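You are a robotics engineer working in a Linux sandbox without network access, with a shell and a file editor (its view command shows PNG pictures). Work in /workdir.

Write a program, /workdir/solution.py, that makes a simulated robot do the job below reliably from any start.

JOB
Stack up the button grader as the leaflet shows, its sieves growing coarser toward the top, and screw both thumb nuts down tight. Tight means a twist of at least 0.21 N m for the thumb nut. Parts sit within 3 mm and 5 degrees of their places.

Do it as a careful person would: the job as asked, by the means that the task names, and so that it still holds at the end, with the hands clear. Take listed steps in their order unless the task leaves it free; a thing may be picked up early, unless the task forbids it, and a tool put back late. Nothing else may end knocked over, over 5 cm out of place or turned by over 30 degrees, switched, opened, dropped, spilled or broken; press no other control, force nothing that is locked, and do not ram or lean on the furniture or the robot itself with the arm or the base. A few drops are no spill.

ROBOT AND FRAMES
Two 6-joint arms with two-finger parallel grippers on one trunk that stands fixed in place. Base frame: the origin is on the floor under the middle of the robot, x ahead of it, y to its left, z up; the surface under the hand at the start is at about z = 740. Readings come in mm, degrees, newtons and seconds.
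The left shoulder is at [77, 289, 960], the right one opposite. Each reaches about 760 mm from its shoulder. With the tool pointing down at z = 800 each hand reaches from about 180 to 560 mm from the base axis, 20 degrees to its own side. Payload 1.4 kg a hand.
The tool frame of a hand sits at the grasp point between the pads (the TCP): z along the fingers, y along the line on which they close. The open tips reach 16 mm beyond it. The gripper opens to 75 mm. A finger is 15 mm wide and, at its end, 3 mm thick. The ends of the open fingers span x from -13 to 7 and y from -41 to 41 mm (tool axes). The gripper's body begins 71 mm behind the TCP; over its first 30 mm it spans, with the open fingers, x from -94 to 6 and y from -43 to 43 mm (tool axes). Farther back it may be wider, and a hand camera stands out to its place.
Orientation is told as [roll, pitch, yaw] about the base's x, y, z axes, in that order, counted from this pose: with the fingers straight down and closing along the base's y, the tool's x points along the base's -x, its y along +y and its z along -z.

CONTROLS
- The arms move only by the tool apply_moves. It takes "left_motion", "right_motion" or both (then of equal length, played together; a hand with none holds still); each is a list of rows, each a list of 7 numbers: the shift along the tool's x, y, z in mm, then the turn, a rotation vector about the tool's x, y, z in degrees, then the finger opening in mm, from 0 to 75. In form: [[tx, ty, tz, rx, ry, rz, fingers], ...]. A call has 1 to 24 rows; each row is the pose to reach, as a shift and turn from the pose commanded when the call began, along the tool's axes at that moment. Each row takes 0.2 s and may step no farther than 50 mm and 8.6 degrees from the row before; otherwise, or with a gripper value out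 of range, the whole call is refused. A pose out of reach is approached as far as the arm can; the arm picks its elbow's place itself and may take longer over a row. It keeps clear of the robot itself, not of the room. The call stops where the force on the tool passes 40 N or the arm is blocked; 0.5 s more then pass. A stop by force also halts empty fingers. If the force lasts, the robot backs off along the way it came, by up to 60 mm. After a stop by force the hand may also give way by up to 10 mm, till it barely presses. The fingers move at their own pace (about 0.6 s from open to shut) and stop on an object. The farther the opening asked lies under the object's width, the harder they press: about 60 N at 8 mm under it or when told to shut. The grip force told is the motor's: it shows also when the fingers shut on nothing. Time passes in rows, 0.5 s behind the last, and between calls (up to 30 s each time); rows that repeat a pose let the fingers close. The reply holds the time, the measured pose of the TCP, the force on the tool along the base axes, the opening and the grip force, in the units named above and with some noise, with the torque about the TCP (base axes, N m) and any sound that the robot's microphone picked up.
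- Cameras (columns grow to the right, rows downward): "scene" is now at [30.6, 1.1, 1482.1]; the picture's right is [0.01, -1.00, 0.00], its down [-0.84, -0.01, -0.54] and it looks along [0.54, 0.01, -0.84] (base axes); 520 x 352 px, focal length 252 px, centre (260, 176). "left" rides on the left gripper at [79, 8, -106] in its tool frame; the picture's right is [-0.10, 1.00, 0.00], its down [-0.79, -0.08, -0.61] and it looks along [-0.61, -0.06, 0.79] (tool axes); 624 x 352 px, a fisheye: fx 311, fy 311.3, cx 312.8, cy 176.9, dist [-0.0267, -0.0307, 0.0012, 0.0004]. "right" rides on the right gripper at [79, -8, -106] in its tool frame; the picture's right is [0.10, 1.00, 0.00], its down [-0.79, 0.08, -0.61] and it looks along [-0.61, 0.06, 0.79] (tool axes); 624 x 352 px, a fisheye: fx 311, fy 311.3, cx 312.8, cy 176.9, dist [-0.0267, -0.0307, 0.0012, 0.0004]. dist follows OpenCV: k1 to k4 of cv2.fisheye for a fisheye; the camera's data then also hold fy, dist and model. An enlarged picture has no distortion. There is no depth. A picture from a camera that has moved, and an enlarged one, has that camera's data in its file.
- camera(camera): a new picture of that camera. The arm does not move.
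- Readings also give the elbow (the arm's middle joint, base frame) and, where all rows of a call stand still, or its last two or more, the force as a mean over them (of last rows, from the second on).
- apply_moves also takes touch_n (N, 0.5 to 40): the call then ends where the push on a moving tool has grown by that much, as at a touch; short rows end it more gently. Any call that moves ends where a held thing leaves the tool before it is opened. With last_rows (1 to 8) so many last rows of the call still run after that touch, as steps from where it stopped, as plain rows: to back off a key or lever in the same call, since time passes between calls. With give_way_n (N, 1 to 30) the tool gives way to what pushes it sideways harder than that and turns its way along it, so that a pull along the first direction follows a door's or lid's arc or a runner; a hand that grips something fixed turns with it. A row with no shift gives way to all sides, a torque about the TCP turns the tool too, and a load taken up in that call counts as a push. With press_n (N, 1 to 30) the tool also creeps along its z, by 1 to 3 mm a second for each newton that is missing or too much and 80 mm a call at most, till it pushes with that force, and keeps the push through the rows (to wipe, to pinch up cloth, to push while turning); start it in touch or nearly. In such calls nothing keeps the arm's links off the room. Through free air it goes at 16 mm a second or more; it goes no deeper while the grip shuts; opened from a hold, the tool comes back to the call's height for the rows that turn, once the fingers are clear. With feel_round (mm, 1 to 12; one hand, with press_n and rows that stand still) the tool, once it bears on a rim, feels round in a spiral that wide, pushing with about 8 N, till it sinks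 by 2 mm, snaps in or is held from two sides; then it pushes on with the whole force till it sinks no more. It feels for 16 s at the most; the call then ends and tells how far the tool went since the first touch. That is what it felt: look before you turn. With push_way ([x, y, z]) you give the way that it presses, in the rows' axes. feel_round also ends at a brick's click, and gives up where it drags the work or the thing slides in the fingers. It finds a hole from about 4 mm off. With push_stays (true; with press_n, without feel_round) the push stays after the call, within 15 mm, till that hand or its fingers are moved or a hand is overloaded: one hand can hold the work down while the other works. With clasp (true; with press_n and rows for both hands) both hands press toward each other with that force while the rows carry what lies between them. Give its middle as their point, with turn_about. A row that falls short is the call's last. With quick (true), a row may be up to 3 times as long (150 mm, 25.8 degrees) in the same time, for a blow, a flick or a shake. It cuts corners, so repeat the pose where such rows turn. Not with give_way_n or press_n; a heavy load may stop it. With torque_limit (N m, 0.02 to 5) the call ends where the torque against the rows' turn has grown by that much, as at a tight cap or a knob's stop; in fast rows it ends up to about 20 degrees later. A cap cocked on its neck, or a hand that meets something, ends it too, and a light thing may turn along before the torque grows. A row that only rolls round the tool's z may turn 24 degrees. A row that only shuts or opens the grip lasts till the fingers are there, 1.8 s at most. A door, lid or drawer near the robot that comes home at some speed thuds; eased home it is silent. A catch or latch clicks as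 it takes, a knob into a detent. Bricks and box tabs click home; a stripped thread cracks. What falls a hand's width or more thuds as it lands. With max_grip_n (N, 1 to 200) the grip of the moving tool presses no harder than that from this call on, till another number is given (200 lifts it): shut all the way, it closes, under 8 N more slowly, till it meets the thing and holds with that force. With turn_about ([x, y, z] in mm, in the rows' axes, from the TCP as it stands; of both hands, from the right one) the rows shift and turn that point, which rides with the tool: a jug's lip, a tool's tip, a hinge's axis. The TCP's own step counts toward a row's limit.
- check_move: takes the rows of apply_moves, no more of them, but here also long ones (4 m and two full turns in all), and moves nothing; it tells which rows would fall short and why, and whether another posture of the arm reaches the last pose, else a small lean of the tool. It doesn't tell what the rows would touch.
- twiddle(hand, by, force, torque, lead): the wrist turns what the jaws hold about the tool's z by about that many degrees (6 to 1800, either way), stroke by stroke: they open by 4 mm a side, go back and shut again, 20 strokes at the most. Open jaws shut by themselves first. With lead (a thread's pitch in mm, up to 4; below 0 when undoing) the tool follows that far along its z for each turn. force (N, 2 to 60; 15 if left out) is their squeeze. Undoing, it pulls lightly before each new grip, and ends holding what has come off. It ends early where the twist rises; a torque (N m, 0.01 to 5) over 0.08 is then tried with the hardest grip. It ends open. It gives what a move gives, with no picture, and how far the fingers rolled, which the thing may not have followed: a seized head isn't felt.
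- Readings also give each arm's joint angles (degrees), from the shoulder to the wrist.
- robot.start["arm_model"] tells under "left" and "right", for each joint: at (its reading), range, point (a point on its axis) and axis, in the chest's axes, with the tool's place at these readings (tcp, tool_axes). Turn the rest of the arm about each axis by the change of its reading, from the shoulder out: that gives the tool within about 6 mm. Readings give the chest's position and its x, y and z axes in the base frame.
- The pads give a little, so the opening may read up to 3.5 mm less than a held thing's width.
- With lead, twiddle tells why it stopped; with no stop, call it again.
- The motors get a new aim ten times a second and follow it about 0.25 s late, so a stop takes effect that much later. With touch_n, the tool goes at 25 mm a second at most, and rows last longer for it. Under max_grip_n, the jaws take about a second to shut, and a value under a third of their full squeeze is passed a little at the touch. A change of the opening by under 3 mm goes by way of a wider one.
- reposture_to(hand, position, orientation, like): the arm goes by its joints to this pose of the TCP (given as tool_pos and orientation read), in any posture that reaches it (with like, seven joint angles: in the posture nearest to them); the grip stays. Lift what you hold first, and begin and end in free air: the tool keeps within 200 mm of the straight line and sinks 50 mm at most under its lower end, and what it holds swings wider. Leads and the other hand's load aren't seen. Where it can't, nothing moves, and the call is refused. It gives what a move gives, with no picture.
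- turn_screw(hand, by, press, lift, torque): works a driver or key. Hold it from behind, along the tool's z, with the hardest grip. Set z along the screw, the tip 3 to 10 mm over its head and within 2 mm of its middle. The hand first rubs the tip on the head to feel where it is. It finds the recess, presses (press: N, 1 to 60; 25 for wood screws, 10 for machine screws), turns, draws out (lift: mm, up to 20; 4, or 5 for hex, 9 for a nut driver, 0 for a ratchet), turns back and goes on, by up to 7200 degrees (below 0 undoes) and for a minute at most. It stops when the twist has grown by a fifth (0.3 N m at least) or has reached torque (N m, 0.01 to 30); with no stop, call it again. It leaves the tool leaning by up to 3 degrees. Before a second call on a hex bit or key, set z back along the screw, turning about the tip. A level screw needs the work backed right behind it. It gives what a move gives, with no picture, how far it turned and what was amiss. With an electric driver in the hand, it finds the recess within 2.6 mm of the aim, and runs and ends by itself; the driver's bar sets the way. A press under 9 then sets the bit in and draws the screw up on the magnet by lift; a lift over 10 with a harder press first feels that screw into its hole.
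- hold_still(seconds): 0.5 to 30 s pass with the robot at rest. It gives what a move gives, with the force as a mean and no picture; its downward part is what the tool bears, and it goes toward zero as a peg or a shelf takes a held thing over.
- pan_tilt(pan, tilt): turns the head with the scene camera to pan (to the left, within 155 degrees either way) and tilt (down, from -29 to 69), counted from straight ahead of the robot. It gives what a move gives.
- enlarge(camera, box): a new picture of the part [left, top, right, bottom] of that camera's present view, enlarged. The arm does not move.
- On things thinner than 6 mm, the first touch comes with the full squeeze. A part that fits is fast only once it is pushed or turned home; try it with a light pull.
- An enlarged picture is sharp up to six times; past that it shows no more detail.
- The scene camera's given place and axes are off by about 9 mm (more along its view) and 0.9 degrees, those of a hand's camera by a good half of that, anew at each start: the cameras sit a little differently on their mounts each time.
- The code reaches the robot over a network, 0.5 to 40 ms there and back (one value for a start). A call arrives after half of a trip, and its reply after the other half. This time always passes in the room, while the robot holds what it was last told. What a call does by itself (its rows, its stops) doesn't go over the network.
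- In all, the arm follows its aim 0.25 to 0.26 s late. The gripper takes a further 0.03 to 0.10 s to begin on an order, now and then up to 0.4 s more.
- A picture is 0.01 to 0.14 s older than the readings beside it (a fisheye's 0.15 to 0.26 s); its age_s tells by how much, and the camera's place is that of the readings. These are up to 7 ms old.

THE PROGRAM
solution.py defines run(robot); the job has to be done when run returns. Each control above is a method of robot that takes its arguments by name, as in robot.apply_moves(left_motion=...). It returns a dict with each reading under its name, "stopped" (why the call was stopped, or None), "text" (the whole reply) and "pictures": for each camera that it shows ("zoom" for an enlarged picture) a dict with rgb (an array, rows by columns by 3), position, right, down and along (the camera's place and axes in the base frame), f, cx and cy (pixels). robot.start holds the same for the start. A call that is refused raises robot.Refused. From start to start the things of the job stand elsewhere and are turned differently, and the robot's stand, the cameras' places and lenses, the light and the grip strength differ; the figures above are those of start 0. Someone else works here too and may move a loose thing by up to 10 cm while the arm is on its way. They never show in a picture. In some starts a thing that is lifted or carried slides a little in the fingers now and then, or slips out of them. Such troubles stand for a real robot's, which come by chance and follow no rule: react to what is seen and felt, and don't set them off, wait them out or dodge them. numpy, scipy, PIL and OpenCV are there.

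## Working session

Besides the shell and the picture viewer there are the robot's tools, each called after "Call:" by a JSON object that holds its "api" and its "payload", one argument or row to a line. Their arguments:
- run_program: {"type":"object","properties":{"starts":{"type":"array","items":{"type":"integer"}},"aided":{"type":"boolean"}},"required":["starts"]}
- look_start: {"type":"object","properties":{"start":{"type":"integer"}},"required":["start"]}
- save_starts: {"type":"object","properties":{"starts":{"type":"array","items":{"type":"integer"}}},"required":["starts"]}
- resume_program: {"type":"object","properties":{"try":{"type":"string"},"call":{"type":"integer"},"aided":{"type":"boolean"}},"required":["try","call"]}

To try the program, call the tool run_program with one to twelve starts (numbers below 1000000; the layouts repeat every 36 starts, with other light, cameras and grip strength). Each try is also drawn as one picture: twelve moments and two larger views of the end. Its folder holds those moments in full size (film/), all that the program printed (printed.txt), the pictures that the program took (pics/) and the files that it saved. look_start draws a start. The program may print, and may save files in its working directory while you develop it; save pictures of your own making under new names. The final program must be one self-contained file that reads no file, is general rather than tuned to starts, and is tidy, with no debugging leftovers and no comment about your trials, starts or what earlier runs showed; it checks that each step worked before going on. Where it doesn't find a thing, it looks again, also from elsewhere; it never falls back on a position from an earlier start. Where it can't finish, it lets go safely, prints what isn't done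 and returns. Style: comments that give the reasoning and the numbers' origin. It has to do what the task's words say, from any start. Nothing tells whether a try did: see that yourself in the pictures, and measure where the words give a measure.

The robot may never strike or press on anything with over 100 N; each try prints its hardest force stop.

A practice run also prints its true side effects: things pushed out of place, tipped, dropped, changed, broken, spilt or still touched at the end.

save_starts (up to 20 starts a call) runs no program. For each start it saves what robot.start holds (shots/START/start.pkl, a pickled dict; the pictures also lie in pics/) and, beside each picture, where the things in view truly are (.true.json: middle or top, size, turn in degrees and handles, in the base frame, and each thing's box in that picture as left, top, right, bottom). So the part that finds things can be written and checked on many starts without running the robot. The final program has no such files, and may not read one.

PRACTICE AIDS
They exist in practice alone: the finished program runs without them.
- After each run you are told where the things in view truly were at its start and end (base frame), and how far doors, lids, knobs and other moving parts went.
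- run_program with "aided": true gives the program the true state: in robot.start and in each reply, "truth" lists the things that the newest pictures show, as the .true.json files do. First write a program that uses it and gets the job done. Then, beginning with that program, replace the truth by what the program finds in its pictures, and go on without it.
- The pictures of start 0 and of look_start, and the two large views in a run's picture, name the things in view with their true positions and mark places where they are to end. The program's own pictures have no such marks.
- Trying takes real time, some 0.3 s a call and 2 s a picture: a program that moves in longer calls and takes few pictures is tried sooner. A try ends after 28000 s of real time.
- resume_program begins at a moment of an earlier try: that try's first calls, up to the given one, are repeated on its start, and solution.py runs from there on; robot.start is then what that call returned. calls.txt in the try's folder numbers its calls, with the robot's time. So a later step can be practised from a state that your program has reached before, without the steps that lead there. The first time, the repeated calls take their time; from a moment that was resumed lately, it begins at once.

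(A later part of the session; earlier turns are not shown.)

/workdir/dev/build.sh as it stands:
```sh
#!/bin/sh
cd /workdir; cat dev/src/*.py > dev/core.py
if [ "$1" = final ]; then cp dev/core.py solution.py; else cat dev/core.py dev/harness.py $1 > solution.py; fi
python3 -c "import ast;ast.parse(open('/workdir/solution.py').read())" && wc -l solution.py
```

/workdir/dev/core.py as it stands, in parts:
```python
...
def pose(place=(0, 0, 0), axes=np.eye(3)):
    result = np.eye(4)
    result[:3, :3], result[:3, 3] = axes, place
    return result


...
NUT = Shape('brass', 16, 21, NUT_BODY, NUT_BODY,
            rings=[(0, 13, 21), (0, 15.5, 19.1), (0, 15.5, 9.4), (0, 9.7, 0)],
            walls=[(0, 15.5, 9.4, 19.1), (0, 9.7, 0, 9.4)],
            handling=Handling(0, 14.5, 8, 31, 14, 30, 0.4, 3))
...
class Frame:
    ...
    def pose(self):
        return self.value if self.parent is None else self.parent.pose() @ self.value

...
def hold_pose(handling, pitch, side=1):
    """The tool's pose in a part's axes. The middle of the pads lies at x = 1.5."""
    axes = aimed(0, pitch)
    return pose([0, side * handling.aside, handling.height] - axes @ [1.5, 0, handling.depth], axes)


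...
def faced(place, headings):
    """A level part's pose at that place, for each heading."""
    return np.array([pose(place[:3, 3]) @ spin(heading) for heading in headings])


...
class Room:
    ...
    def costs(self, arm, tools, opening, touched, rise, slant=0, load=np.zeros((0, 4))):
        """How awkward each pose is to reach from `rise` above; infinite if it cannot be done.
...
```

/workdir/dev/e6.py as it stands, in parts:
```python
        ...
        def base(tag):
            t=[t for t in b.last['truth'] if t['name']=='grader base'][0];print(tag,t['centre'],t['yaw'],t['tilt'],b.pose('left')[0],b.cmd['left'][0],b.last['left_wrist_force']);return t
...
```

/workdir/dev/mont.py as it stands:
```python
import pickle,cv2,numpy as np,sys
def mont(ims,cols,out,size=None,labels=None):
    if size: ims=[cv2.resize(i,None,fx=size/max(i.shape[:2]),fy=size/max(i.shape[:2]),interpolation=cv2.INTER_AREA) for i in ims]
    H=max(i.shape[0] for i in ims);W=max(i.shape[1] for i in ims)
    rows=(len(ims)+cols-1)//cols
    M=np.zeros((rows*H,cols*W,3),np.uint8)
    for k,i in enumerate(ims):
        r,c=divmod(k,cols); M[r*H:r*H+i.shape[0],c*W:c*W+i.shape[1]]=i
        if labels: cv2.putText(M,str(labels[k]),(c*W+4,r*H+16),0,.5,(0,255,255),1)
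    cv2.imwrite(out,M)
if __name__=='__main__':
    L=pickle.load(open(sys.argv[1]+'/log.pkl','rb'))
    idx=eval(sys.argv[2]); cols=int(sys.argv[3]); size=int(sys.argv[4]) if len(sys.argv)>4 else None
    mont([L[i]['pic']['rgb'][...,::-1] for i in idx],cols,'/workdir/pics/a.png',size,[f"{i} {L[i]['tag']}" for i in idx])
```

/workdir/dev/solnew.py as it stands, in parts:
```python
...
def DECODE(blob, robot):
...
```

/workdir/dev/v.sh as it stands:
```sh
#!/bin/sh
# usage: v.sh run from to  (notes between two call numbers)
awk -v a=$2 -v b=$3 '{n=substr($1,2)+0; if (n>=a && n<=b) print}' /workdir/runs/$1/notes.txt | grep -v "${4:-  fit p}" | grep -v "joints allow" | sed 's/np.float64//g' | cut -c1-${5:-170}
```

```bash
cd /workdir; cat dev/src/45_room.py dev/src/47_plan.py dev/harness.py
```

```text
# ---------------------------------------------------------------------------------- planning

HEADINGS = np.arange(-120, 121, 8.0)
PITCHES = (0, 10, 20, 28, 35, 41, 46, 50)   # by 57 degrees the hand camera meets the table
FOREIGN_HEIGHT = 75     # allowed for whatever lies beside the work; clothes stand 65 mm high
TIPS = 12               # so many balls of hand_balls are fingertips
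# The robot keeps clear of the shelf that it stands on and of its arms' feet. These blocks cover
# the poses that check_move refuses, with 10 mm to spare for the errors of the readings.
STAND = [block((0, 170), (-500, 500), (700, 854)), block((0, 125), (240, 360), (700, 960)),
         block((0, 125), (-360, -240), (700, 960))]

# A way to take or leave a part: `hold` is the tool's pose in the part's axes, `heading` the yaw
# of those axes. The hand comes down `rise` mm, and with each of them it moves out by `slant`.
Grip = namedtuple('Grip', 'cost arm hold heading rise slant')
NO_GRIP = Grip(np.inf, None, None, 0, 0, 0)


def cheapest(grips):
    return min(grips, key=lambda grip: grip.cost, default=NO_GRIP)


def hand_balls(opening, camera_side):
    """Balls (x, y, z, radius) that fill the hand, from the task's figures, pictures and touch."""
    def pair(x, y, z, radius):
        return [(x, side * (opening / 2 + y), z, radius) for side in (1, -1)]
    fingers = [(3.5, 1.5, 13, 3), (-3, 1.5, 11, 3), (2, 3, -2, 4), (-8, 3, -2, 4),
               (1, 5, -16, 5.5), (-14, 4, -16, 5.5), (-2, 9, -33, 9), (-22, 7, -33, 9),
               (-5, 13, -55, 13), (-28, 10, -55, 13), (-45, 8, -60, 10)]
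    plate = [(x, y, -86, 17) for x in (-78, -55, -32, -9) for y in (-27, 0, 27)]
    wrist = [(-44, 0, -125, 36), (-44, 0, -168, 50), (-44, 0, -230, 45)]
    camera = [(86, 18 * camera_side, -120, 16), (86, -2 * camera_side, -120, 16),
              (80, 8 * camera_side, -108, 12), (50, 4 * camera_side, -125, 14), (15, 0, -130, 14)]
    return np.array([ball for finger in fingers for ball in pair(*finger)] + plate + wrist + camera)


def load_balls(shape, in_hand):
    """Balls along the outside of a held part, in tool axes."""
    if shape is BAR:
        centres, radius = [(x, y, 6) for x in np.linspace(-77, 77, 13) for y in (-10, 10)], 7
    elif shape.radius > 20:
        centres, radius = [(45 * math.cos(a), 45 * math.sin(a), z)
                           for a in np.radians(range(0, 360, 15)) for z in (6, 25)], 6
    else:
        centres, radius = [(0, 0, shape.height / 2)], shape.radius
    return np.c_[carry(in_hand, centres), [radius] * len(centres)]


def hold_pose(handling, pitch, side=1):
    """The tool's pose in a part's axes. The middle of the pads lies at x = 1.5."""
    axes = aimed(0, pitch)
    return pose([0, side * handling.aside, handling.height] - axes @ [1.5, 0, handling.depth], axes)


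def opening_for(handling, hold):
    """Fingers that come down askew have to be wider apart."""
    return handling.width + handling.play + handling.width * abs(hold[0, 1])


def holds(shape, rough):
    """All the holds on a part, each with a cost: leaning fingers meet more and see less.

    Rough holds reach farther, but are only good for bringing a part closer: the bar is taken
    askew, anything else by the very fingertips and as high up as may be.
    """
    handling = shape.handling
    found = [((pitch / 45) ** 2, hold_pose(handling, pitch, side))
             for pitch in PITCHES for side in ((1, -1) if handling.aside else (1,))]
    if rough and shape is BAR:
        found += [(2 + abs(askew) / 8, spin(askew) @ hold_pose(handling, pitch))
                  for askew in (12, -12, 21, -21, 30, -30) for pitch in (41, 48)]
    elif rough and not handling.aside:
        tips = handling._replace(depth=13, height=handling.height + 2)
        found += [(pitch / 4 - 10, hold_pose(tips, pitch)) for pitch in (50, 53, 56)]
    return found


def faced(place, headings):
    """A level part's pose at that place, for each heading."""
    return np.array([pose(place[:3, 3]) @ spin(heading) for heading in headings])


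def backed(tools, rise, slant):
    """Where the hand is on its way to a goal, at some height. The last 30 mm are upright."""
    return pose(-slant * max(0, rise - 30)) @ raised(tools, rise)


class Room:
    """Knows what is in a hand's way, and chooses grips and routes that keep clear of it."""

    def __init__(self, parts, arms):
        self.parts, self.arms, self.base = parts, arms, parts[0]
        self.foreign = np.full(GRID.shape[:2], 999.0)
        self.floor = np.ones(GRID.shape[:2], bool)
        self.shunned = []       # arms and their goals, where a mishap has happened

    def map(self, eyes):
        """All that is neither wood nor a part is foreign, save the drop in front of the table."""
        ours = np.any([footprint(part, spread=True) < 12 for part in self.parts if part.known], 0)
        other = cv2.morphologyEx(np.uint8(~eyes.clear & ~ours), cv2.MORPH_OPEN, np.ones((9, 9)))
        wood = cv2.morphologyEx(np.uint8(eyes.table & (eyes.clear | ours)), cv2.MORPH_OPEN,
                                np.ones((15, 15)))
        front = np.median(wood.argmax(0)[wood.any(0)]).astype(int)
        self.floor = eyes.table & (other == 0)
        self.floor[:front], other[:front + 10] = False, 0
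        self.foreign = CELL * cv2.distanceTransform(1 - other, cv2.DIST_L2, 5)

    def gaps(self, tools, balls, skip=(), table=True):
        """For each pose and ball, the room left to the table, the robot's stand and the parts."""
        centres = carry(tools, balls[:, :3])
        gaps = centres[..., 2] - TABLE if table else np.full(centres.shape[:-1], 999.0)
        near = centres[..., 0] < 200 + balls[:, 3]
        for solid in STAND:
            gaps[near] = np.minimum(gaps[near], solid.distance(centres[near]))
        for part in self.parts:
            if part.known and part not in skip and not isinstance(part.parent, Gripper):
                local = carry(inverse(part.pose()), centres)
                near = ((length(local[..., :2]) < part.shape.radius + balls[:, 3] + 30)
                        & (local[..., 2] < part.shape.height + balls[:, 3] + 30))
                for solid in part.shape.solids:
                    gaps[near] = np.minimum(gaps[near], solid.distance(local[near]))
        return gaps - balls[:, 3]

    def foreign_gaps(self, tools, balls):
        centres = carry(tools, balls[:, :3])
        if not self.base.known:     # its rods may stand anywhere
            return centres[..., 2] - TABLE - ROD_TOP - balls[:, 3]
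        cell = ((centres[..., :2] - GRID[0, 0]) / CELL).clip(0, np.subtract(GRID.shape[:2], 1))
        beside = self.foreign[cell[..., 0].astype(int), cell[..., 1].astype(int)]
        return np.maximum(beside, centres[..., 2] - TABLE - FOREIGN_HEIGHT) - balls[:, 3]

    def costs(self, arm, tools, opening, touched, rise, slant=0, load=np.zeros((0, 4))):
        """How awkward each pose is to reach from `rise` above; infinite if it cannot be done.

        The fingertips and the load are meant to come close to the table and the `touched` parts.
        """
        costs = arm.chain.strain(arm.angles_for(tools))
        fine = np.isfinite(costs)
        if fine.any():
            tools, balls = tools[fine], hand_balls(opening, arm.side)
            column = np.array([backed(tools, lift, slant)
                               for lift in np.linspace(0, rise, int(rise / 12) + 2)])
            top = arm.chain.strain(arm.angles_for(column[-1]))
            tips = self.gaps(column, np.r_[balls[:TIPS], load], touched, table=False).min((0, 2))
            body = self.gaps(column, balls[TIPS:]).min((0, 2))
            risk = (2 * np.exp(-tips.clip(0) / 3) + 4 * np.exp(-body.clip(0) / 6)
                    + 1.5 * (self.foreign_gaps(tools, balls[TIPS:]).min(1) < 5))
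            for goal in (goal for culprit, goal in self.shunned if culprit is arm):
                risk += 1.5 * np.exp(-(gap(tools, goal) ** 2 / loose(40, 20) ** 2).sum(1))
            costs[fine] += np.where((tips > 0.5) & (body > 2), risk + top / 3, np.inf)
        return costs

    def best_end(self, arm, part, hold, place):
        """The cheapest way to have a part in some hold at a place, to take it or to leave it.

        Near the rods the hand has to come down past them; where the arm cannot reach that high
        above the place, it may come in slantwise from its shoulder.
        """
        handling, on_table = part.shape.handling, place[2, 3] < TABLE + 5
        headings = HEADINGS     # round parts may face any way, the bar only two
        if part.shape is BAR:
            headings = (yaw_of(place) + np.array([180.0, 0])) % 360 - 180
        near = length(place[:2, 3] - self.base.pose()[:2, 3]) < 150
        rise = max(TABLE + ROD_TOP + 25 - place[2, 3] if near else 0, 60 if on_table else 0)
        touched = [part] + [other for other in self.parts if other.parent is self.base
                            and not on_table]
        tools, best = faced(place, headings) @ hold, NO_GRIP
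        for slope in (0, 0.3, 0.6) if on_table else (0,):
            if best.cost > 1.5:
                slant = slope * arm.outward(place)
                load = load_balls(part.shape, inverse(hold))[:None if slope else 0]
                costs = slope + self.costs(arm, tools, opening_for(handling, hold), touched,
                                           rise, slant, load)
                best = cheapest([best, Grip(costs.min(), arm, hold, headings[costs.argmin()],
                                            rise, slant)])
        return best

    def best_grip(self, part, places, rough=False):
        """The cheapest grip that has a part at all these places, as it is at the first."""
        best = NO_GRIP
        for (cost, hold), arm in itertools.product(holds(part.shape, rough), self.arms):
            for place in places[::-1]:
                if cost < best.cost:
                    grip = self.best_end(arm, part, hold, place)
                    cost += grip.cost
            if cost < best.cost:
                best = grip._replace(cost=cost)
        return best

    def best_sweep(self, place):
        """The grip on a nut that can swing farthest about its rod, and the two ends of the swing.

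        Up there the camera is clear of the table, so the fingers may lean further than usual.
        """
        best, ends, handling = NO_GRIP, None, NUT.handling
        for arm, pitch in itertools.product(self.arms, (*PITCHES, 56, 62)):
            hold, opening = hold_pose(handling, pitch), handling.width + handling.play
            costs = self.costs(arm, faced(place, HEADINGS) @ hold, opening, self.parts, 6)
            low = high = middle = costs.argmin()
            while low > 0 and costs[low - 1] < 2:
                low -= 1
            while high + 1 < len(costs) and costs[high + 1] < 2:
                high += 1
            cost = 10 / max(high - low, 1e-9) + (pitch / 80) ** 2
            if cost < min(best.cost, 9):
                cost += self.costs(arm, faced(place, HEADINGS[[middle]]) @ hold, opening,
                                   self.parts, 30)[0]
                if cost < best.cost:
                    best, ends = Grip(cost, arm, hold, HEADINGS[middle], 30, 0), HEADINGS[[low, high]]
        return best, ends

    def route(self, arm, goal, margin=14.0):
        """Poses on the joints' straight way to a goal, the shoulder lifted to keep the margin.

        It is lifted no more than that, so that a part that slips out has less far to fall.
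        """
        start, end = arm.links.angles(), arm.angles_for([goal])[0]
        if not np.isfinite(end).all():
            raise OutOfReach(f"a pose is out of the {arm.name} arm's reach")
        balls = hand_balls(max(arm.opening, arm.width), arm.side)
        if arm.held:
            balls = np.r_[balls, load_balls(arm.held.shape, arm.held.value)]
        count = int(abs((end - start) / [2.2, 3, 3, 5, 5, 7]).max()) + 2    # some 20 mm a step
        path, lifts, shoulder = np.linspace(start, end, count), np.arange(30.0), np.eye(6)[1]
        column = arm.poses_for(path - lifts[:, None, None] * shoulder)
        room = np.minimum(self.gaps(column, balls), self.foreign_gaps(column, balls)).min(2)
        room[:, [0, -1]] = margin       # the two ends are given
        need = ((room < margin) * (lifts[:, None] + 1)).max(0)
        # Rise a step early, and then by 3 degrees, some 25 mm, a step at most.
        apart = abs(np.arange(count)[:, None] - np.arange(count))
        need = (need - 3 * (apart - 1).clip(0)).max(1).clip(0)
        path = arm.poses_for(np.maximum(path - need[:, None] * shoulder, arm.chain.limits[0] + 2))
        return [*line_between(arm.pose(), path[0], 20), *path[1:-1],
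                *line_between(path[-2], path[-1], 20), *line_between(path[-1], goal, 20)]


HARD = 2.6      # seats that cost more than this are at the very end of an arm's reach
AWKWARD = 4.5   # the same for taking a part and seating it, together


def dragged(place, rod, step):
    """Where the base ends when a rod, free to spin in the fingers, is moved by a step.

    It slides along the pull and turns by the pull's moment over the square of 79 mm, which is
    the measured mean radius of its feet's friction.
    """
    for _ in range(20):
        lever = np.cross([0, 0, 1], place[:3, 0] * rod) / 79
        slide = np.linalg.solve(np.eye(3) + np.outer(lever, lever), step * [1, 1, 0] / 20)
        place = shifted(place, np.r_[slide, 0, 0, math.degrees(lever @ slide / 79)])
    return place


class Planner:
    """Looks ahead: rehearses the job in the model, and finds ways round what cannot be done."""

    def __init__(self, room):
        self.room, self.base, self.stack = room, room.base, room.parts[1:]

    def free_seats(self, part):
        """Where on the base a part may go; collars and nuts have two seats."""
        seats = [pose([x, 0, part.level]) for x in
                 ((ROD_X, -ROD_X) if part.shape in (COLLAR, NUT) else (0,))]
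        taken = [other.value[0, 3] for other in self.stack
                 if other is not part and other.shape is part.shape and other.seated]
        return [seat for seat in seats if all(abs(x - seat[0, 3]) > 20 for x in taken)]

    def fitting(self, part, place):
        """The best grip to bring a part from a place to a seat, and that seat."""
        return min(((self.room.best_grip(part, [place, self.base.pose() @ seat]), seat)
                    for seat in self.free_seats(part)), key=lambda plan: plan[0].cost)

    @contextmanager
    def rehearsal(self, site, until=None):
        """For a while, imagine the base at a site and all parts before `until` on it."""
        before = [dict(vars(part)) for part in self.room.parts]
        self.base.value = site
        for part in itertools.takewhile(lambda part: part is not until, self.stack):
            if not part.seated:
                part.parent, part.value, part.seated = self.base, self.free_seats(part)[0], True
        try:
            yield
        finally:
            for part, state in zip(self.room.parts, before):
                vars(part).update(state)

    def hardship(self, site):
        """The cost of the worst seat with the base at a site. The trays' are never the worst."""
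        bar = self.stack[6]
        with self.rehearsal(site, bar):
            costs = [self.room.best_grip(bar, [site @ pose([0, 0, bar.level])]).cost]
        with self.rehearsal(site):
            for part in self.stack[-2:]:
                costs += [self.room.best_grip(part, [part.pose()]).cost + 1,
                          self.room.best_sweep(part.pose())[0].cost]
        return max(costs)

    def rod_grip(self, rod, step):
        """The best grip on a rod, with room for the hand all along a drag."""
        grips, foot, handling = [], self.base.pose() @ pose([rod, 0, 0]), BASE.handling
        for arm, pitch in itertools.product(self.room.arms, (41, 46, 52, 58)):
            hold, opening = hold_pose(handling, pitch), handling.width + handling.play
            tools = faced(foot, HEADINGS) @ hold
            slant = 0.6 * arm.outward(foot)
            costs = self.room.costs(arm, tools, opening, [self.base], 105, slant)
            for share in (0.3, 0.6, 1):
                with self.rehearsal(dragged(self.base.pose(), rod, share * step), self.stack[0]):
                    costs += self.room.costs(arm, pose(share * step) @ tools, opening,
                                             [self.base], 0) / 3
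            grips.append(Grip(costs.min(), arm, hold, HEADINGS[costs.argmin()], 105, slant))
        return cheapest(grips)

    def in_the_way(self, sites):
        """The loose parts that the base would come close to at any of these sites."""
        room = np.min([footprint(self.base, site) for site in sites], axis=0)
        return [part for part in self.stack
                if part.known and part.parent is None and room[footprint(part) < 0].min() < 12]

    def best_drag(self):
        """The rod to pull toward the robot and the step, or nothing if the base may stay."""
        site = self.base.pose()
        best, plan = self.hardship(site), None
        NOTE('hardship', best)
        if best <= HARD:
            return None
        best = min(best, 20) + 2
        for distance, rod in itertools.product((35, 55, 75, 100, 130, 160), (ROD_X, -ROD_X)):
            step = np.array([-distance, 0, 0])
            sites = [dragged(site, rod, share * step) for share in (0.3, 0.6, 1)]
            cost = distance / 80 + 0.5 * len(self.in_the_way(sites))
            if cost + 1.5 < best and self.room.floor[footprint(self.base, sites[-1]) < 0].all():
                hardship = self.hardship(sites[-1])
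                cost += hardship + 2 * (hardship > HARD)
                if cost < best and np.isfinite(self.rod_grip(rod, step).cost):
                    best, plan = cost, (rod, step, sites)
                NOTE('  drag', rod, distance, hardship, cost, best)
        return plan

    def spots(self, part, sites):
        """Free places on the table for a part, the roomiest and handiest first."""
        room = CELL * cv2.distanceTransform(np.uint8(self.room.floor), cv2.DIST_L2, 5)
        room = np.min([room, *(footprint(self.base, site) - 10 for site in sites),
                       *(footprint(other) for other in self.stack
                         if other is not part and other.known and other.parent is None)], axis=0)
        found, bar = [], part.shape is BAR
        for yaw in (0, 45, 90, 135) if bar else (0,):
            along = np.outer(np.linspace(-67, 67, 7) if bar else [0], spin(yaw)[:2, 0])
            free = np.min([np.roll(room, (-offset / CELL).astype(int), (0, 1))
                           for offset in along], axis=0) - min(part.shape.radius, 16 if bar else 50)
            for spot, margin in zip(GRID[::12, ::12].reshape(-1, 2), free[::12, ::12].ravel()):
                if margin > 14:
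                    cost = length((spot - [390, 0]) / [200, 500]) - min(margin, 45) / 45
                    found.append((cost, pose([*spot, TABLE]) @ spin(yaw)))
        return [place for _, place in sorted(found, key=lambda entry: entry[0])]

    def relay(self, part, sites, reach):
        """The best spot that `reach` has a grip for: grip, spot, and the cost of seating from it."""
        best, plan, tried = np.inf, (NO_GRIP, None, np.inf), []
        for place in self.spots(part, sites):
            if any(length(gap(place, other)) < 45 for other in tried):
                continue
            tried.append(place)
            grip = reach(place)
            if grip.cost < best:
                with self.rehearsal(sites[-1], part):
                    later = min(self.fitting(part, place)[0].cost, 50)
                if grip.cost + later < best:
                    best, plan = grip.cost + later, (grip, place, later)
            if best < 1.5 + len(tried) / 3 or len(tried) == 30:
                break
        NOTE('relay', part.name, best, plan[2], len(tried), plan[0].arm and (plan[1][:2, 3], yaw_of(plan[1])))
        return plan


# ============================== development harness (never part of the final program)
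import os, pickle, time, traceback, sys
np.set_printoptions(precision=2, suppress=True, linewidth=200)
class H: pass
H.n = 0; H.log = []; H.truth = None; H.pic = 0; H.out = None; H.t = 0; H.job = None; H.dir = '.'
def NOTE(*a):
    if H.out is None: H.out = open(H.dir + '/notes.txt', 'w')
    print(f'[{H.n} {H.t:.0f}s]', *[round(float(x), 2) if isinstance(x, (float, np.floating)) else x for x in a], file=H.out, flush=True)
TN = {'base': 'grader base', 'lid': 'grader lid'}
def TRUTH(job, only=None):
    if not H.truth: return
    out = []
    for p in job.parts:
        if not p.known or (only and p not in only): continue
        c = carry(p.pose(), [[0, 0, p.shape.height / 2]])[0]
        ts = [t for t in H.truth if t['name'] == TN.get(p.name, p.name)]
        if not ts: continue
        t = min(ts, key=lambda t: length(np.array(t['centre']) - c)); d = c - t['centre']
        out.append(f"{p.name[:4]}({d[0]:.1f},{d[1]:.1f},{d[2]:.1f}" + (f" t{t['tilt']}" if t.get('tilt') else '') + ')')
    NOTE('  err', ' '.join(out))
def SEEN(d): return ' '.join(p.name[:4] + ('' if v else '!') for p, v in d.items())
def OFFSETS(job):
    T = {t['name']: np.array(t['centre'][:2]) for t in H.truth or []}
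    return ' '.join(f"{p.name[:2]}{T[TN.get(p.name, p.name)] - T['grader base']}" for p in job.tiers if p.parent is job.base and TN.get(p.name, p.name) in T and 'grader base' in T)
def OWN(m, seat): return np.r_[m[:3] @ seat[:3, :3], m[3:] @ seat[:3, :3]]
def LOST(job):
    for n in {TN.get(p.name, p.name) for p in job.parts if not p.known}:
        NOTE('  lost', n, [(t['centre'], t.get('tilt'), t.get('yaw')) for t in H.truth or [] if t['name'] == n])
def NUTS():
    if not H.truth: return ''
    return ' '.join(f"{t['name'][:3]}({t['centre'][0]:.0f},{t['centre'][1]:.0f},{t['centre'][2]:.0f} y{t['yaw']:.0f} t{t['tilt']})" for t in H.truth if t['name'] in ('thumb nut', 'collar', 'grader base') and t['centre'][2] > 800)
class Spy:
    def __init__(s, robot): s.r = robot; s.start = robot.start; s.Refused = robot.Refused
    def __getattr__(s, name):
        if name.startswith('__') or name == 'r': raise AttributeError(name)
        def f(**k):
            try: r = getattr(s.r, name)(**k)
            except s.r.Refused as e:
                NOTE('REFUSED', name, e); H.log.append((name, k, str(e))); raise
            H.n += 1; H.t = r.get('t', H.t)
            if r.get('truth'): H.truth = r['truth']
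            if 'pictures' in r and r['pictures']:
                H.rgb = list(r['pictures'].values())[0]['rgb']; H.pic += 1
            for ln in r.get('text', '').split('\n'):
                if name not in ('enlarge', 'camera') and not ln.startswith(('t:', 'left_', 'right_', 'chest', 'head pan', 'left joints', 'right joints')) and ln.strip(): NOTE('  TEXT', ln[:300])
            H.log.append((name, k, r)); return r
        return f
import io, base64, zlib
RESUME = None
def _consts():
    c = {'BASE': BASE, 'LID': LID, 'BAR': BAR, 'COLLAR': COLLAR, 'NUT': NUT}
    c.update({f'T{k}': e[1] for k, e in enumerate(STACK[:5])}); return c
def ENCODE(job):
    ids = {id(v): k for k, v in _consts().items()}
    for a in job.arms:
        if hasattr(a, 'reply'): a.reply = {k: v for k, v in a.reply.items() if k != 'pictures'}
    seen = {}
    def enc(o):
        if isinstance(o, Spy): return ('@', 'robot')
        if id(o) in ids: return ('@', ids[id(o)])
        if isinstance(o, (list, tuple)): return ('L' if isinstance(o, list) else 'T', [enc(x) for x in o]) if o is not job.parts else ('P', 0)
        if globals().get(type(o).__name__) is type(o) and hasattr(o, '__dict__'):
            if id(o) in seen: return ('R', id(o))
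            seen[id(o)] = 1
            return ('O', id(o), type(o).__name__, {k: enc(v) for k, v in o.__dict__.items()})
        return ('V', o)
    return enc(job), [id(p) for p in job.parts], H.n, H.pic
def CHECKPOINT(job):
    data = ENCODE(job)
    open(f'{H.dir}/ck_{H.n}.bin', 'wb').write(zlib.compress(pickle.dumps(data))); NOTE('CHECKPOINT', H.n)
def JOB(robot):
    if not RESUME: return Job(robot)
    return DECODE(pickle.loads(zlib.decompress(base64.b64decode(RESUME))), robot)
def DECODE(blob, robot):
    data, pids, H.n0, H.pic = blob
    objs, parts, c = {}, [], dict(_consts(), robot=robot)
    def dec(e):
        k = e[0]
        if k == '@': return c[e[1]]
        if k == 'P': return parts
        if k in 'LT': return (list if k == 'L' else tuple)(dec(x) for x in e[1])
        if k == 'R': return objs[e[1]]
        if k == 'O':
            o = objs[e[1]] = object.__new__(globals()[e[2]])
            for n, v in e[3].items(): o.__dict__[n] = dec(v)
            return o
        return e[1]
    job = dec(data); parts += [objs[i] for i in pids]; H.n = H.n0
    return job
_absorb = Eyes.absorb
def absorb(self, sight, things, *a):
    sc = _absorb(self, sight, things, *a)
    sight.count = getattr(sight, 'count', 0) + 1
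    NOTE(f'  fit p{H.pic}.{sight.count} {sight.camera.name} f={sight.focal:.0f}', ' '.join(f"{getattr(t, 'name', 'hand')[:4]}={v:.2f}" for t, v in sc.items()))
    im = np.clip(sight.image, 0, 255).astype(np.uint8)[..., ::-1].copy()
    for l in self.outlines(sight, things):
        if not len(l.pixels): continue
        l.search(l.fine)
        for u, b, t, o in zip(l.pixels, l.border, l.trust, l.offsets):
            cv2.circle(im, (int(u[0] * 16), int(u[1] * 16)), 20, ((0, 255, 0) if b else (255, 255, 0)) if t > 0 and abs(o) < .7 * l.fine else (0, 0, 255), -1, cv2.LINE_AA, 4)
    os.makedirs(H.dir + '/fit', exist_ok=True); cv2.imwrite(f'{H.dir}/fit/{H.pic}.{sight.count}.jpg', im)
    return sc
Eyes.absorb = absorb
_run = run
def run(robot):
    t0 = time.process_time()
    try: _run(Spy(robot))
    except Exception: NOTE(traceback.format_exc()); print(traceback.format_exc()[-600:])
    finally:
        NOTE('cpu', time.process_time() - t0, 'pictures', H.pic)
        if H.dir == '.': pickle.dump((robot.start, H.log), open('log.pkl', 'wb'))
```

```bash
cd /workdir; grep -n "TROUBLE\|PICK\|SEATED" runs/028_start73/notes.txt | cut -c1-150 | tail -30; cat runs/028_start73/printed.txt | tail -20
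```

```text
115:[84 138s] SEATED catch pan [0.02 0.66 0.4 ] ca[0. 1.]
117:[84 138s] PICK pink sieve 2.26 left 50 (np.float64(-8.0), 60, array([ 0., -0., -0.]))
170:[122 208s] SEATED pink sieve [-0.64 -0.31  0.16] ca[ 1. -1.] pi[0. 0.]
172:[122 208s] PICK teal sieve 0.62 right 28 (np.float64(-8.0), 60, array([ 0., -0., -0.]))
245:[164 277s] SEATED teal sieve [-0.39 -0.62  0.89] ca[0. 0.] pi[-1. -1.] te[0. 0.]
247:[164 277s] PICK orange sieve 0.54 right 28 (np.float64(48.0), 60, array([ 0.,  0., -0.]))
324:[206 338s] SEATED orange sieve [ 0.5  -0.36  0.45] ca[0. 0.] pi[1. 1.] te[1. 1.] or[1. 0.]
326:[206 338s] PICK purple sieve 0.67 right 28 (np.float64(-24.0), 60, array([ 0., -0., -0.]))
401:[249 394s] SEATED purple sieve [-0.41  0.41  0.83] ca[0. 0.] pi[1. 1.] te[1. 1.] or[1. 0.] pu[0. 1.]
403:[249 394s] PICK lid 0.79 right 35 (np.float64(48.0), 60, array([ 0.,  0., -0.]))
451:[281 436s] SEATED lid [ 1.16 -0.46  0.39] ca[0. 0.] pi[1. 1.] te[1. 1.] or[0. 0.] pu[0. 1.] li[1. 0.]
453:[281 436s] PICK clamp bar 1.75 left 46 (np.float64(-96.4520158240289), np.float64(200.0231478069918), array([ 0., -0., -0.]))
493:[322 506s] SEATED clamp bar [ 0.36 -0.34  0.88] ca[0. 0.] pi[1. 1.] te[1. 1.] or[0. 0.] pu[0. 1.] li[1. 0.]
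495:[322 506s] PICK collar 0.73 left 35 (np.float64(-48.0), np.float64(200.0088717233922), array([ 0., -0., -0.]))
549:[354 556s] SEATED collar [0.25 0.03 1.12] ca[0. 0.] pi[1. 1.] te[1. 1.] or[0. 0.] pu[0. 1.] li[1. 0.]
551:[354 556s] PICK collar 1.29 right 35 (np.float64(96.0), 60, array([ 0.,  0., -0.]))
594:[390 614s] SEATED collar [ 0.1  -0.19  0.34] ca[0. 0.] pi[1. 1.] te[1. 1.] or[0. 0.] pu[0. 1.] li[1. 0.]
596:[390 614s] PICK thumb nut 0.48 right 28 (np.float64(56.0), 60, array([ 0.,  0., -0.]))
609:[402 634s] TROUBLE the right arm stopped: stopped in row 7 (right hand): the held thing left the tool; the commanded pose is now the measured one
614:[414 645s] PICK thumb nut 0.48 right 28 (np.float64(24.0), 60, array([ 0.,  0., -0.]))
622:[419 657s] TROUBLE the thumb nut is not where it was seen
628:[431 669s] PICK thumb nut 0.61 right 20 (np.float64(-24.0), 60, array([ 0.,  0., -0.]))
644:[444 691s] TROUBLE the thumb nut cannot be seated as it is held
647:[444 691s] TROUBLE the thumb nut cannot be seated as it is held
663:[464 719s] PICK thumb nut 0.44 right 28 (np.float64(40.0), 60, array([ 0.,  0., -0.]))
668:[469 733s] TROUBLE the thumb nut is not where it was seen
674:[482 747s] PICK thumb nut 0.55 right 28 (np.float64(80.0), 60, array([ 0.,  0., -0.]))
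679:[487 762s] TROUBLE the thumb nut is not where it was seen
684:[498 774s] PICK thumb nut 0.56 right 28 (np.float64(0.0), 60, array([ 0.,  0., -0.]))
700:[511 797s] TROUBLE the thumb nut cannot be seated as it is held
Mishap: the right arm stopped: stopped in row 7 (right hand): the held thing left the tool; the commanded pose is now the measured one.
Mishap: the thumb nut is not where it was seen.
Mishap: the thumb nut cannot be seated as it is held.
Mishap: the thumb nut cannot be seated as it is held.
Mishap: the thumb nut is not where it was seen.
Mishap: the thumb nut is not where it was seen.
Mishap: the thumb nut cannot be seated as it is held.
Giving up: the same step has failed seven times.
Not done: the thumb nut is not in place; the thumb nut is not in place; a thumb nut is not tight; a thumb nut is not tight.
```

```bash
cd /workdir; dev/v.sh 028_start73 390 470 zzzz 200
```

```text
[390 614s] SEATED collar [ 0.1  -0.19  0.34] ca[0. 0.] pi[1. 1.] te[1. 1.] or[0. 0.] pu[0. 1.] li[1. 0.]
[390 614s] CHECKPOINT 390
[390 614s] PICK thumb nut 0.48 right 28 ((56.0), 60, array([ 0.,  0., -0.]))
[395 624s]   fit p108.1 right f=857 base=0.54
[395 624s]   fit p108.2 right f=857 base=0.54
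[395 624s]   fit p108.3 right f=857 base=0.58
[395 624s]   fit p108.4 right f=857 thum=0.83 thum=0.89
[398 627s]   fit p109.1 right f=780 base=0.76
[398 627s]   fit p109.2 right f=780 base=0.76
[398 627s]   fit p109.3 right f=780 base=0.76
[398 627s]   fit p109.4 right f=780 thum=0.73 thum=0.90
[399 630s]     landed [-0.11  0.78  1.48  0.12 -0.21  0.09]
[400 631s] gripped thumb nut 31.4 26.7 [-0.07  0.96  2.38 -0.11 -0.2   0.16]
[400 631s]   err thum(-13.4,-11.1,-0.5)
[401 634s]   TEXT stopped in row 7 (right hand): the held thing left the tool; the commanded pose is now the measured one
[402 634s] TROUBLE the right arm stopped: stopped in row 7 (right hand): the held thing left the tool; the commanded pose is now the measured one
[402 634s] CHECKPOINT 402
[414 645s]   fit p116.1 scene f=1531 thum=0.88
[414 645s] search: missing []
[414 645s]   err base(-12.2,-12.7,-0.0) catc(-11.7,-13.4,-0.0) pink(-12.2,-13.3,0.0) teal(-12.1,-12.9,0.0) oran(-11.6,-12.3,-0.1) purp(-12.0,-13.0,-0.0) lid(-12.1,-12.2,0.1) clam(-11.3,-12.6,0.3) coll
[414 645s] PICK thumb nut 0.48 right 28 ((24.0), 60, array([ 0.,  0., -0.]))
[419 657s]   fit p117.1 right f=868 base=0.85
[419 657s]   fit p117.2 right f=868 base=0.83
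[419 657s]   fit p117.3 right f=868 base=0.84
[419 657s]   fit p117.4 right f=868 thum=0.36
[419 657s]   fit p117.5 right f=868 
[419 657s]   fit p117.6 right f=868 thum=0.47
[419 657s]   fit p117.7 right f=868 thum=0.49
[419 657s] TROUBLE the thumb nut is not where it was seen
[419 657s] CHECKPOINT 419
[430 669s]   fit p124.1 scene f=715 base=0.94
[431 669s]   fit p125.1 scene f=1531 thum=0.88
[431 669s] search: missing []
[431 669s]   err base(-12.6,-14.0,-0.5) catc(-12.1,-14.7,-0.5) pink(-12.6,-14.5,-0.4) teal(-12.6,-14.2,-0.4) oran(-12.1,-13.7,-0.6) purp(-12.5,-14.3,-0.5) lid(-12.7,-13.6,-0.4) clam(-11.8,-14.0,-0.2) 
[431 669s] PICK thumb nut 0.61 right 20 ((-24.0), 60, array([ 0.,  0., -0.]))
[436 681s]   fit p126.1 right f=926 thum=0.64
[439 684s]   fit p127.1 right f=847 thum=0.57
[440 686s]     landed [ 0.66 -0.23 -0.25 -0.08  0.1  -0.01]
[441 688s] gripped thumb nut 31.0 27.6 [ 1.67 -1.    0.91 -0.03 -0.06 -0.08]
[441 688s]   err thum(-17.2,-9.8,0.5 t180)
[444 691s]   fit p128.1 right f=817 base=0.69
[444 691s]   fit p128.2 right f=817 base=0.66
[444 691s]   fit p128.3 right f=817 base=0.66
[444 691s]   fit p128.4 right f=817 thum=0.69
[444 691s]   fit p128.5 right f=817 thum=0.70
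[444 691s]   fit p128.6 right f=817 thum=0.70
[444 691s]   fit p128.7 right f=817 
[444 691s] in hand True [-0.82 -0.23 -0.51 -0.59 -7.23  0.21]
[444 691s]   err thum(-20.1,-8.5,-0.6 t180)
[444 691s] place heading 0 inf
[444 691s] TROUBLE the thumb nut cannot be seated as it is held
[444 691s] CHECKPOINT 444
[444 691s] place heading 0 inf
[444 691s] TROUBLE the thumb nut cannot be seated as it is held
[444 691s] CHECKPOINT 444
[444 691s] relay thumb nut 0.43 0.41 1 (array([400.,  12.]), 0.0)
[448 700s]   fit p129.1 right f=808 thum=0.68
[448 700s]   fit p129.2 right f=808 thum=0.69
[448 700s]   fit p129.3 right f=808 thum=0.69
[448 700s]   fit p129.4 right f=808 
[453 706s]   fit p130.1 right f=934 thum=0.45
[453 706s]   fit p130.2 right f=934 
[453 706s]   fit p130.3 right f=934 thum=0.47
[453 706s]   fit p130.4 right f=934 thum=0.45
[453 706s] released thumb nut False [0. 0. 0. 0. 0. 0.]
[453 706s]   err base(-12.6,-13.9,-0.5) thum(-15.4,-15.9,0.5 t180)
[464 719s]   fit p137.1 scene f=1532 thum=0.90
[464 719s] search: missing []
[464 719s]   err base(-12.7,-14.0,-0.5) catc(-12.1,-14.7,-0.5) pink(-12.7,-14.5,-0.4) teal(-12.6,-14.2,-0.4) oran(-13.1,-14.7,-0.5) purp(-13.5,-14.3,-0.5) lid(-12.7,-14.6,-0.4) clam(-12.8,-15.0,-0.2) 
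[464 719s] PICK thumb nut 0.44 right 28 ((40.0), 60, array([ 0.,  0., -0.]))
[469 733s]   fit p138.1 right f=828 thum=0.40
[469 733s]   fit p138.2 right f=828 
[469 733s]   fit p138.3 right f=828 thum=0.51
[469 733s]   fit p138.4 right f=828 thum=0.51
[469 733s] TROUBLE the thumb nut is not where it was seen
[469 733s] CHECKPOINT 469
```

```bash
cd /workdir/dev; python3 fits.py ../runs/028_start73 116.1,117.4,126.1,127.1,128.4,130.1 3 480; cat fits.py | head -20
```

```text
import sys,cv2
from mont import mont
d=sys.argv[1];ids=sys.argv[2].split(',');cols=int(sys.argv[3]);size=int(sys.argv[4]) if len(sys.argv)>4 else None
mont([cv2.imread(f"{d}/fit/{i if '.' in i else i+'.1'}.jpg") for i in ids],cols,'/workdir/pics/a.png',size,ids)
```

View /workdir/pics/a.png

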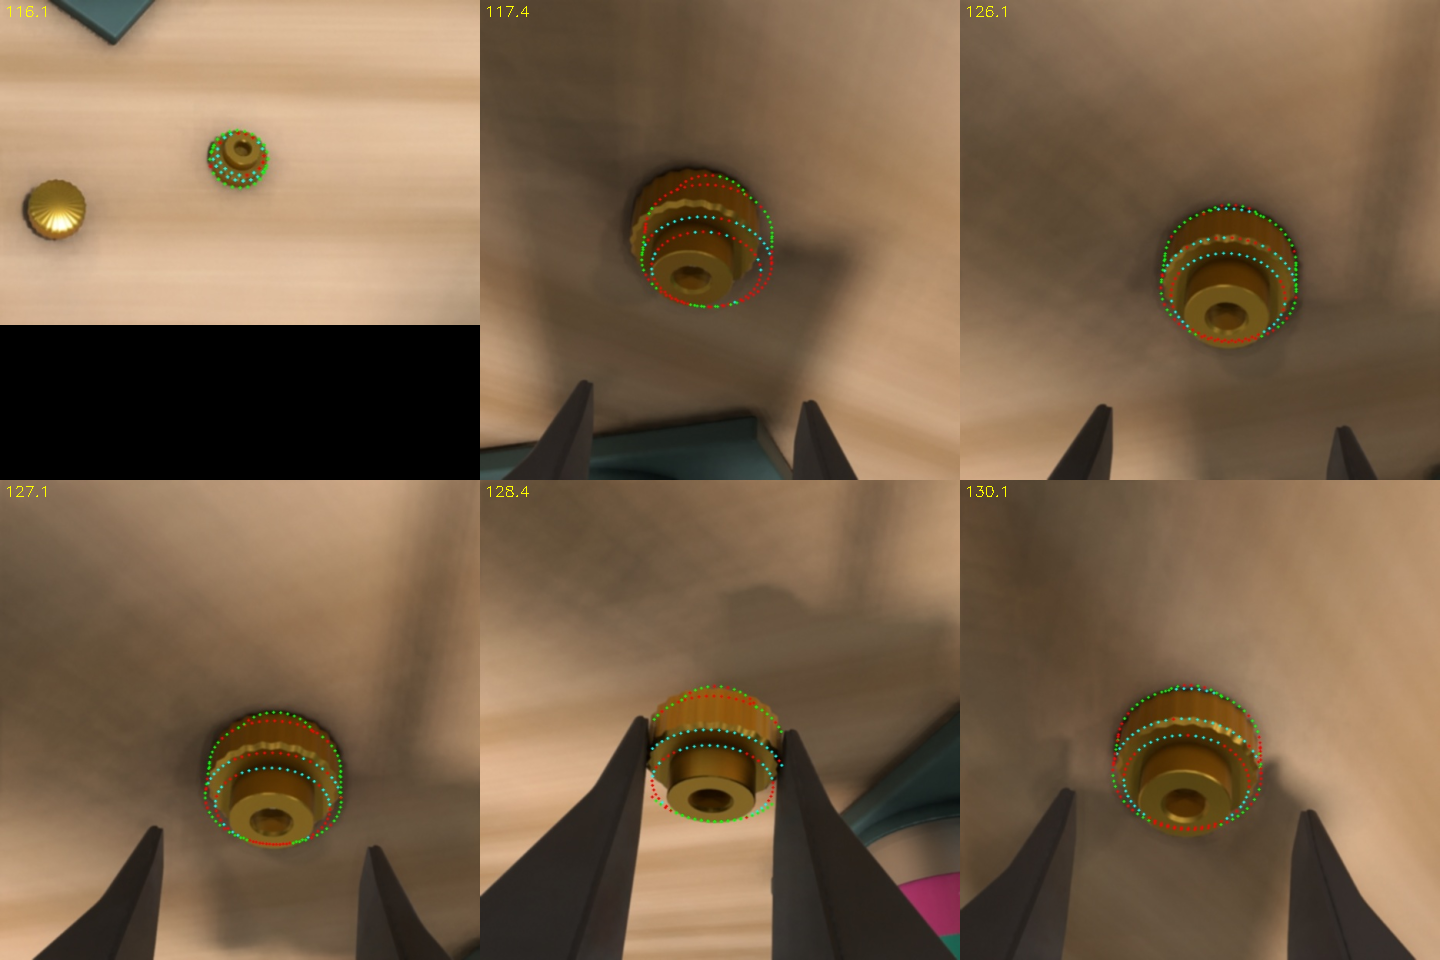

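```bash
cd /workdir/dev; cat resume.sh; cat snap.py | head -40; cat lays4.py | head -50
```

```text
#!/bin/sh
# usage: resume.sh runs/X/ck_N.bin [extra]
cd /workdir; dev/build.sh $2; echo "RESUME = '$(base64 -w0 $1)'" >> solution.py
# usage: snap.py module run  -> snaps/run.pkl : state before every hand look
import sys,pickle,os,importlib,zlib
S=importlib.import_module(sys.argv[1]);d='/workdir/runs/'+sys.argv[2]
class Done(BaseException): pass
class Fake:
    class Refused(Exception): pass
    def __init__(s,d): s.start,s.log=pickle.load(open(d+'/log.pkl','rb'));s.i=0
    def __getattr__(s,name):
        def f(**k):
            if s.i>=len(s.log) or s.log[s.i][0]!=name: print('replay ends at',s.i,name); raise Done()
            r=s.log[s.i][2];s.i+=1
            if isinstance(r,str): raise s.Refused(r)
            s.last=r
            return r
        return f
S.H.dir='/workdir/pics/replay'+sys.argv[2];os.makedirs(S.H.dir,exist_ok=True);S.Eyes.absorb=S._absorb;S.CHECKPOINT=lambda j:0
F=Fake(d);out=[];J=[]
_i=S.Job.__init__
def init(self,r): _i(self,r);J.append(self)
S.Job.__init__=init
_s=S.Eyes.study
def study(self,sight,wanted=()):
    j=J[0];keep=j.room.foreign,j.room.floor,j.eyes.table,j.eyes.clear;j.room.foreign=j.room.floor=j.eyes.table=j.eyes.clear=None
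    out.append(dict(pic=S.H.pic,n=S.H.n,job=zlib.compress(pickle.dumps(S.ENCODE(j))),cam=sight.camera.name,picture=F.last['pictures']['zoom'],wanted=[j.parts.index(p) for p in wanted],truth=S.H.truth))
    j.room.foreign,j.room.floor,j.eyes.table,j.eyes.clear=keep
    return _s(self,sight,wanted)
S.Eyes.study=study
try: S.run(Fake.__new__(Fake) if 0 else F)
except Done: pass
os.makedirs('/workdir/snaps',exist_ok=True);pickle.dump(out,open('/workdir/snaps/'+sys.argv[2]+'.pkl','wb'));print(len(out),F.i,len(F.log))
import sys; from lays import *
def row(n):
    t=time.time();j=job(n);j.room=S.Room(j.parts,j.arms);j.room.floor[:]=(S.GRID[...,0]>235)&(S.GRID[...,0]<760)&(abs(S.GRID[...,1])<400);j.planner=S.Planner(j.room);out=[]
    S.NOTE=lambda *a: out.append(' '.join(str(round(float(x),2) if isinstance(x,(float,np.floating)) else x) for x in a)) if a[0] not in('rehearsed','  drag') or (a[0]=='rehearsed' and a[2]>3) else 0
    j.locate=lambda *a:0
    for p in j.parts:
        if not p.known: p.put(None,S.pose([300,-350,740]),S.sliding(1,1));p.known=True
    def pick(part,grip): out.append(f'pick {grip.cost:.1f} {grip.arm.name} {S.tilt_of(grip.hold@S.pose(axes=S.DOWN)):.0f} {grip[3:]}');j.cur=part
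    def set_down(arm,place): j.cur.value=place
    def drag(rod,step):
        g=j.planner.rod_grip(rod,step);j.base.value=S.dragged(j.base.pose(),rod,step);out.append(f'DRAG {rod} {step[0]} {g.cost:.1f} {g.arm and g.arm.name} {g[3]} -> {j.base.pose()[:2,3]} {S.yaw_of(j.base.pose())%180:.0f} hard {j.planner.hardship(j.base.pose()):.2f}')
    j.pick,j.set_down,j.drag=pick,set_down,drag
    try: j.prepare()
    except S.Trouble as e: out.append('TROUBLE '+str(e))
    return f'{n} ({time.time()-t:.0f}s): '+'; '.join(out).replace('np.float64','')
if __name__=='__main__':
    import multiprocessing as mp
    with mp.Pool(2) as P:
        for o in P.imap(row,[int(a) for a in sys.argv[1:]] or range(20)): print(o)
```

```bash
cd /workdir/dev; cp -r src src028; cat > ck.py <<'E'
import pickle,zlib,importlib,numpy as np
def load(mod,path):
    S=importlib.import_module(mod);S.NOTE=lambda *a:print(*a)
    class R: Refused=Exception
    j=S.DECODE(pickle.loads(zlib.decompress(open(path,'rb').read())),R());return S,j
E
cat > negp.py <<'E'
from ck import *
S,j=load('sol028','../runs/028_start73/ck_390.bin')
for p in j.parts: p.known=False
j.base.known=True; j.base.value=S.pose([900,0,740])
nut=j.nuts[0]
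print(j.arms[0].chain.limits)
h=S.NUT.handling
for xy in [(330,-100),(400,0),(400,-200),(480,-100),(560,-100),(620,-100)]:
  for pitch in (-30,-38,-42,-46,48):
    arm=j.arms[1];hold=S.hold_pose(h._replace(height=15.5,depth=12),pitch)
    c=j.room.costs(arm,S.faced(S.pose([*xy,740]),S.HEADINGS)@hold,45,[nut],60)
    print(xy,pitch,' '.join('  - ' if not np.isfinite(x) else f'{x:4.1f}' for x in c[::2]))
E
export OMP_NUM_THREADS=1 OPENBLAS_NUM_THREADS=1; python3 negp.py
```

```text
[[-148.  -88.    2.  -88.    2. -118.]
 [ 173.  118.  175.   88.  178.  118.]]
(330, -100) -30   -    -   1.2  0.3  0.3  0.3  1.0   -    -    -    -    -    -   1.4  0.4  0.3
(330, -100) -38   -    -   1.2  0.6  0.5  0.7   -    -    -    -    -    -    -    -   1.0  0.5
(330, -100) -42   -    -   1.5  1.0  0.8  1.3   -    -    -    -    -    -    -    -   2.0  0.8
(330, -100) -46   -    -   2.3  1.9  1.7  2.8   -    -    -    -    -    -    -    -    -   1.7
(330, -100) 48   -    -    -    -    -   1.8   -    -    -    -   0.2  0.3  0.5  1.0  1.3  2.8
(400, 0) -30   -    -    -   0.6  0.4   -    -    -    -    -    -    -    -    -    -    - 
(400, 0) -38   -    -    -   0.8  0.8   -    -    -    -    -    -    -    -    -    -    - 
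(400, 0) -42   -    -    -   1.2  1.3   -    -    -    -    -    -    -    -    -    -    - 
(400, 0) -46   -    -    -   2.1  2.3   -    -    -    -    -    -    -    -    -    -    - 
(400, 0) 48   -    -    -    -    -   1.5  1.2  0.7  0.3  0.1  0.1  0.1  0.3  0.7  1.2  1.5
(400, -200) -30   -   1.0  0.3  0.3  0.5   -    -    -    -    -    -    -    -   0.5  0.3  0.4
(400, -200) -38   -   1.1  0.6  0.6  1.5   -    -    -    -    -    -    -    -   1.4  0.6  0.7
(400, -200) -42   -   1.4  2.5  0.9   -    -    -    -    -    -    -    -    -    -   0.9  1.0
(400, -200) -46   -   3.7  3.4  3.3   -    -    -    -    -    -    -    -    -    -   1.8  1.9
(400, -200) 48   -    -    -   3.2  1.4  1.1  0.6  0.2  0.1  0.1  0.2  0.6  1.0  1.3  3.3   - 
(480, -100) -30   -    -   0.7  0.5   -    -    -    -    -    -    -    -    -    -    -   0.6
(480, -100) -38   -    -   0.9  1.0   -    -    -    -    -    -    -    -    -    -    -   1.1
(480, -100) -42   -    -   1.2  1.6   -    -    -    -    -    -    -    -    -    -    -   1.7
(480, -100) -46   -    -   2.1  3.0   -    -    -    -    -    -    -    -    -    -    -   3.3
(480, -100) 48   -    -    -    -   1.5  1.2  0.7  0.3  0.1  0.1  0.1  0.3  0.7  1.1  1.4   - 
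(560, -100) -30   -    -    -    -    -    -    -    -    -    -    -    -    -    -    -    - 
(560, -100) -38   -    -    -    -    -    -    -    -    -    -    -    -    -    -    -    - 
(560, -100) -42   -    -    -    -    -    -    -    -    -    -    -    -    -    -    -    - 
(560, -100) -46   -    -    -    -    -    -    -    -    -    -    -    -    -    -    -    - 
(560, -100) 48   -    -    -    -    -   1.2  0.6  0.3  0.1  0.1  0.1  0.4  0.8  2.4   -    - 
(620, -100) -30   -    -    -    -    -    -    -    -    -    -    -    -    -    -    -    - 
(620, -100) -38   -    -    -    -    -    -    -    -    -    -    -    -    -    -    -    - 
(620, -100) -42   -    -    -    -    -    -    -    -    -    -    -    -    -    -    -    - 
(620, -100) -46   -    -    -    -    -    -    -    -    -    -    -    -    -    -    -    - 
(620, -100) 48   -    -    -    -    -    -   0.9  0.2  0.1  0.1  0.2  0.5   -    -    -    - 
```

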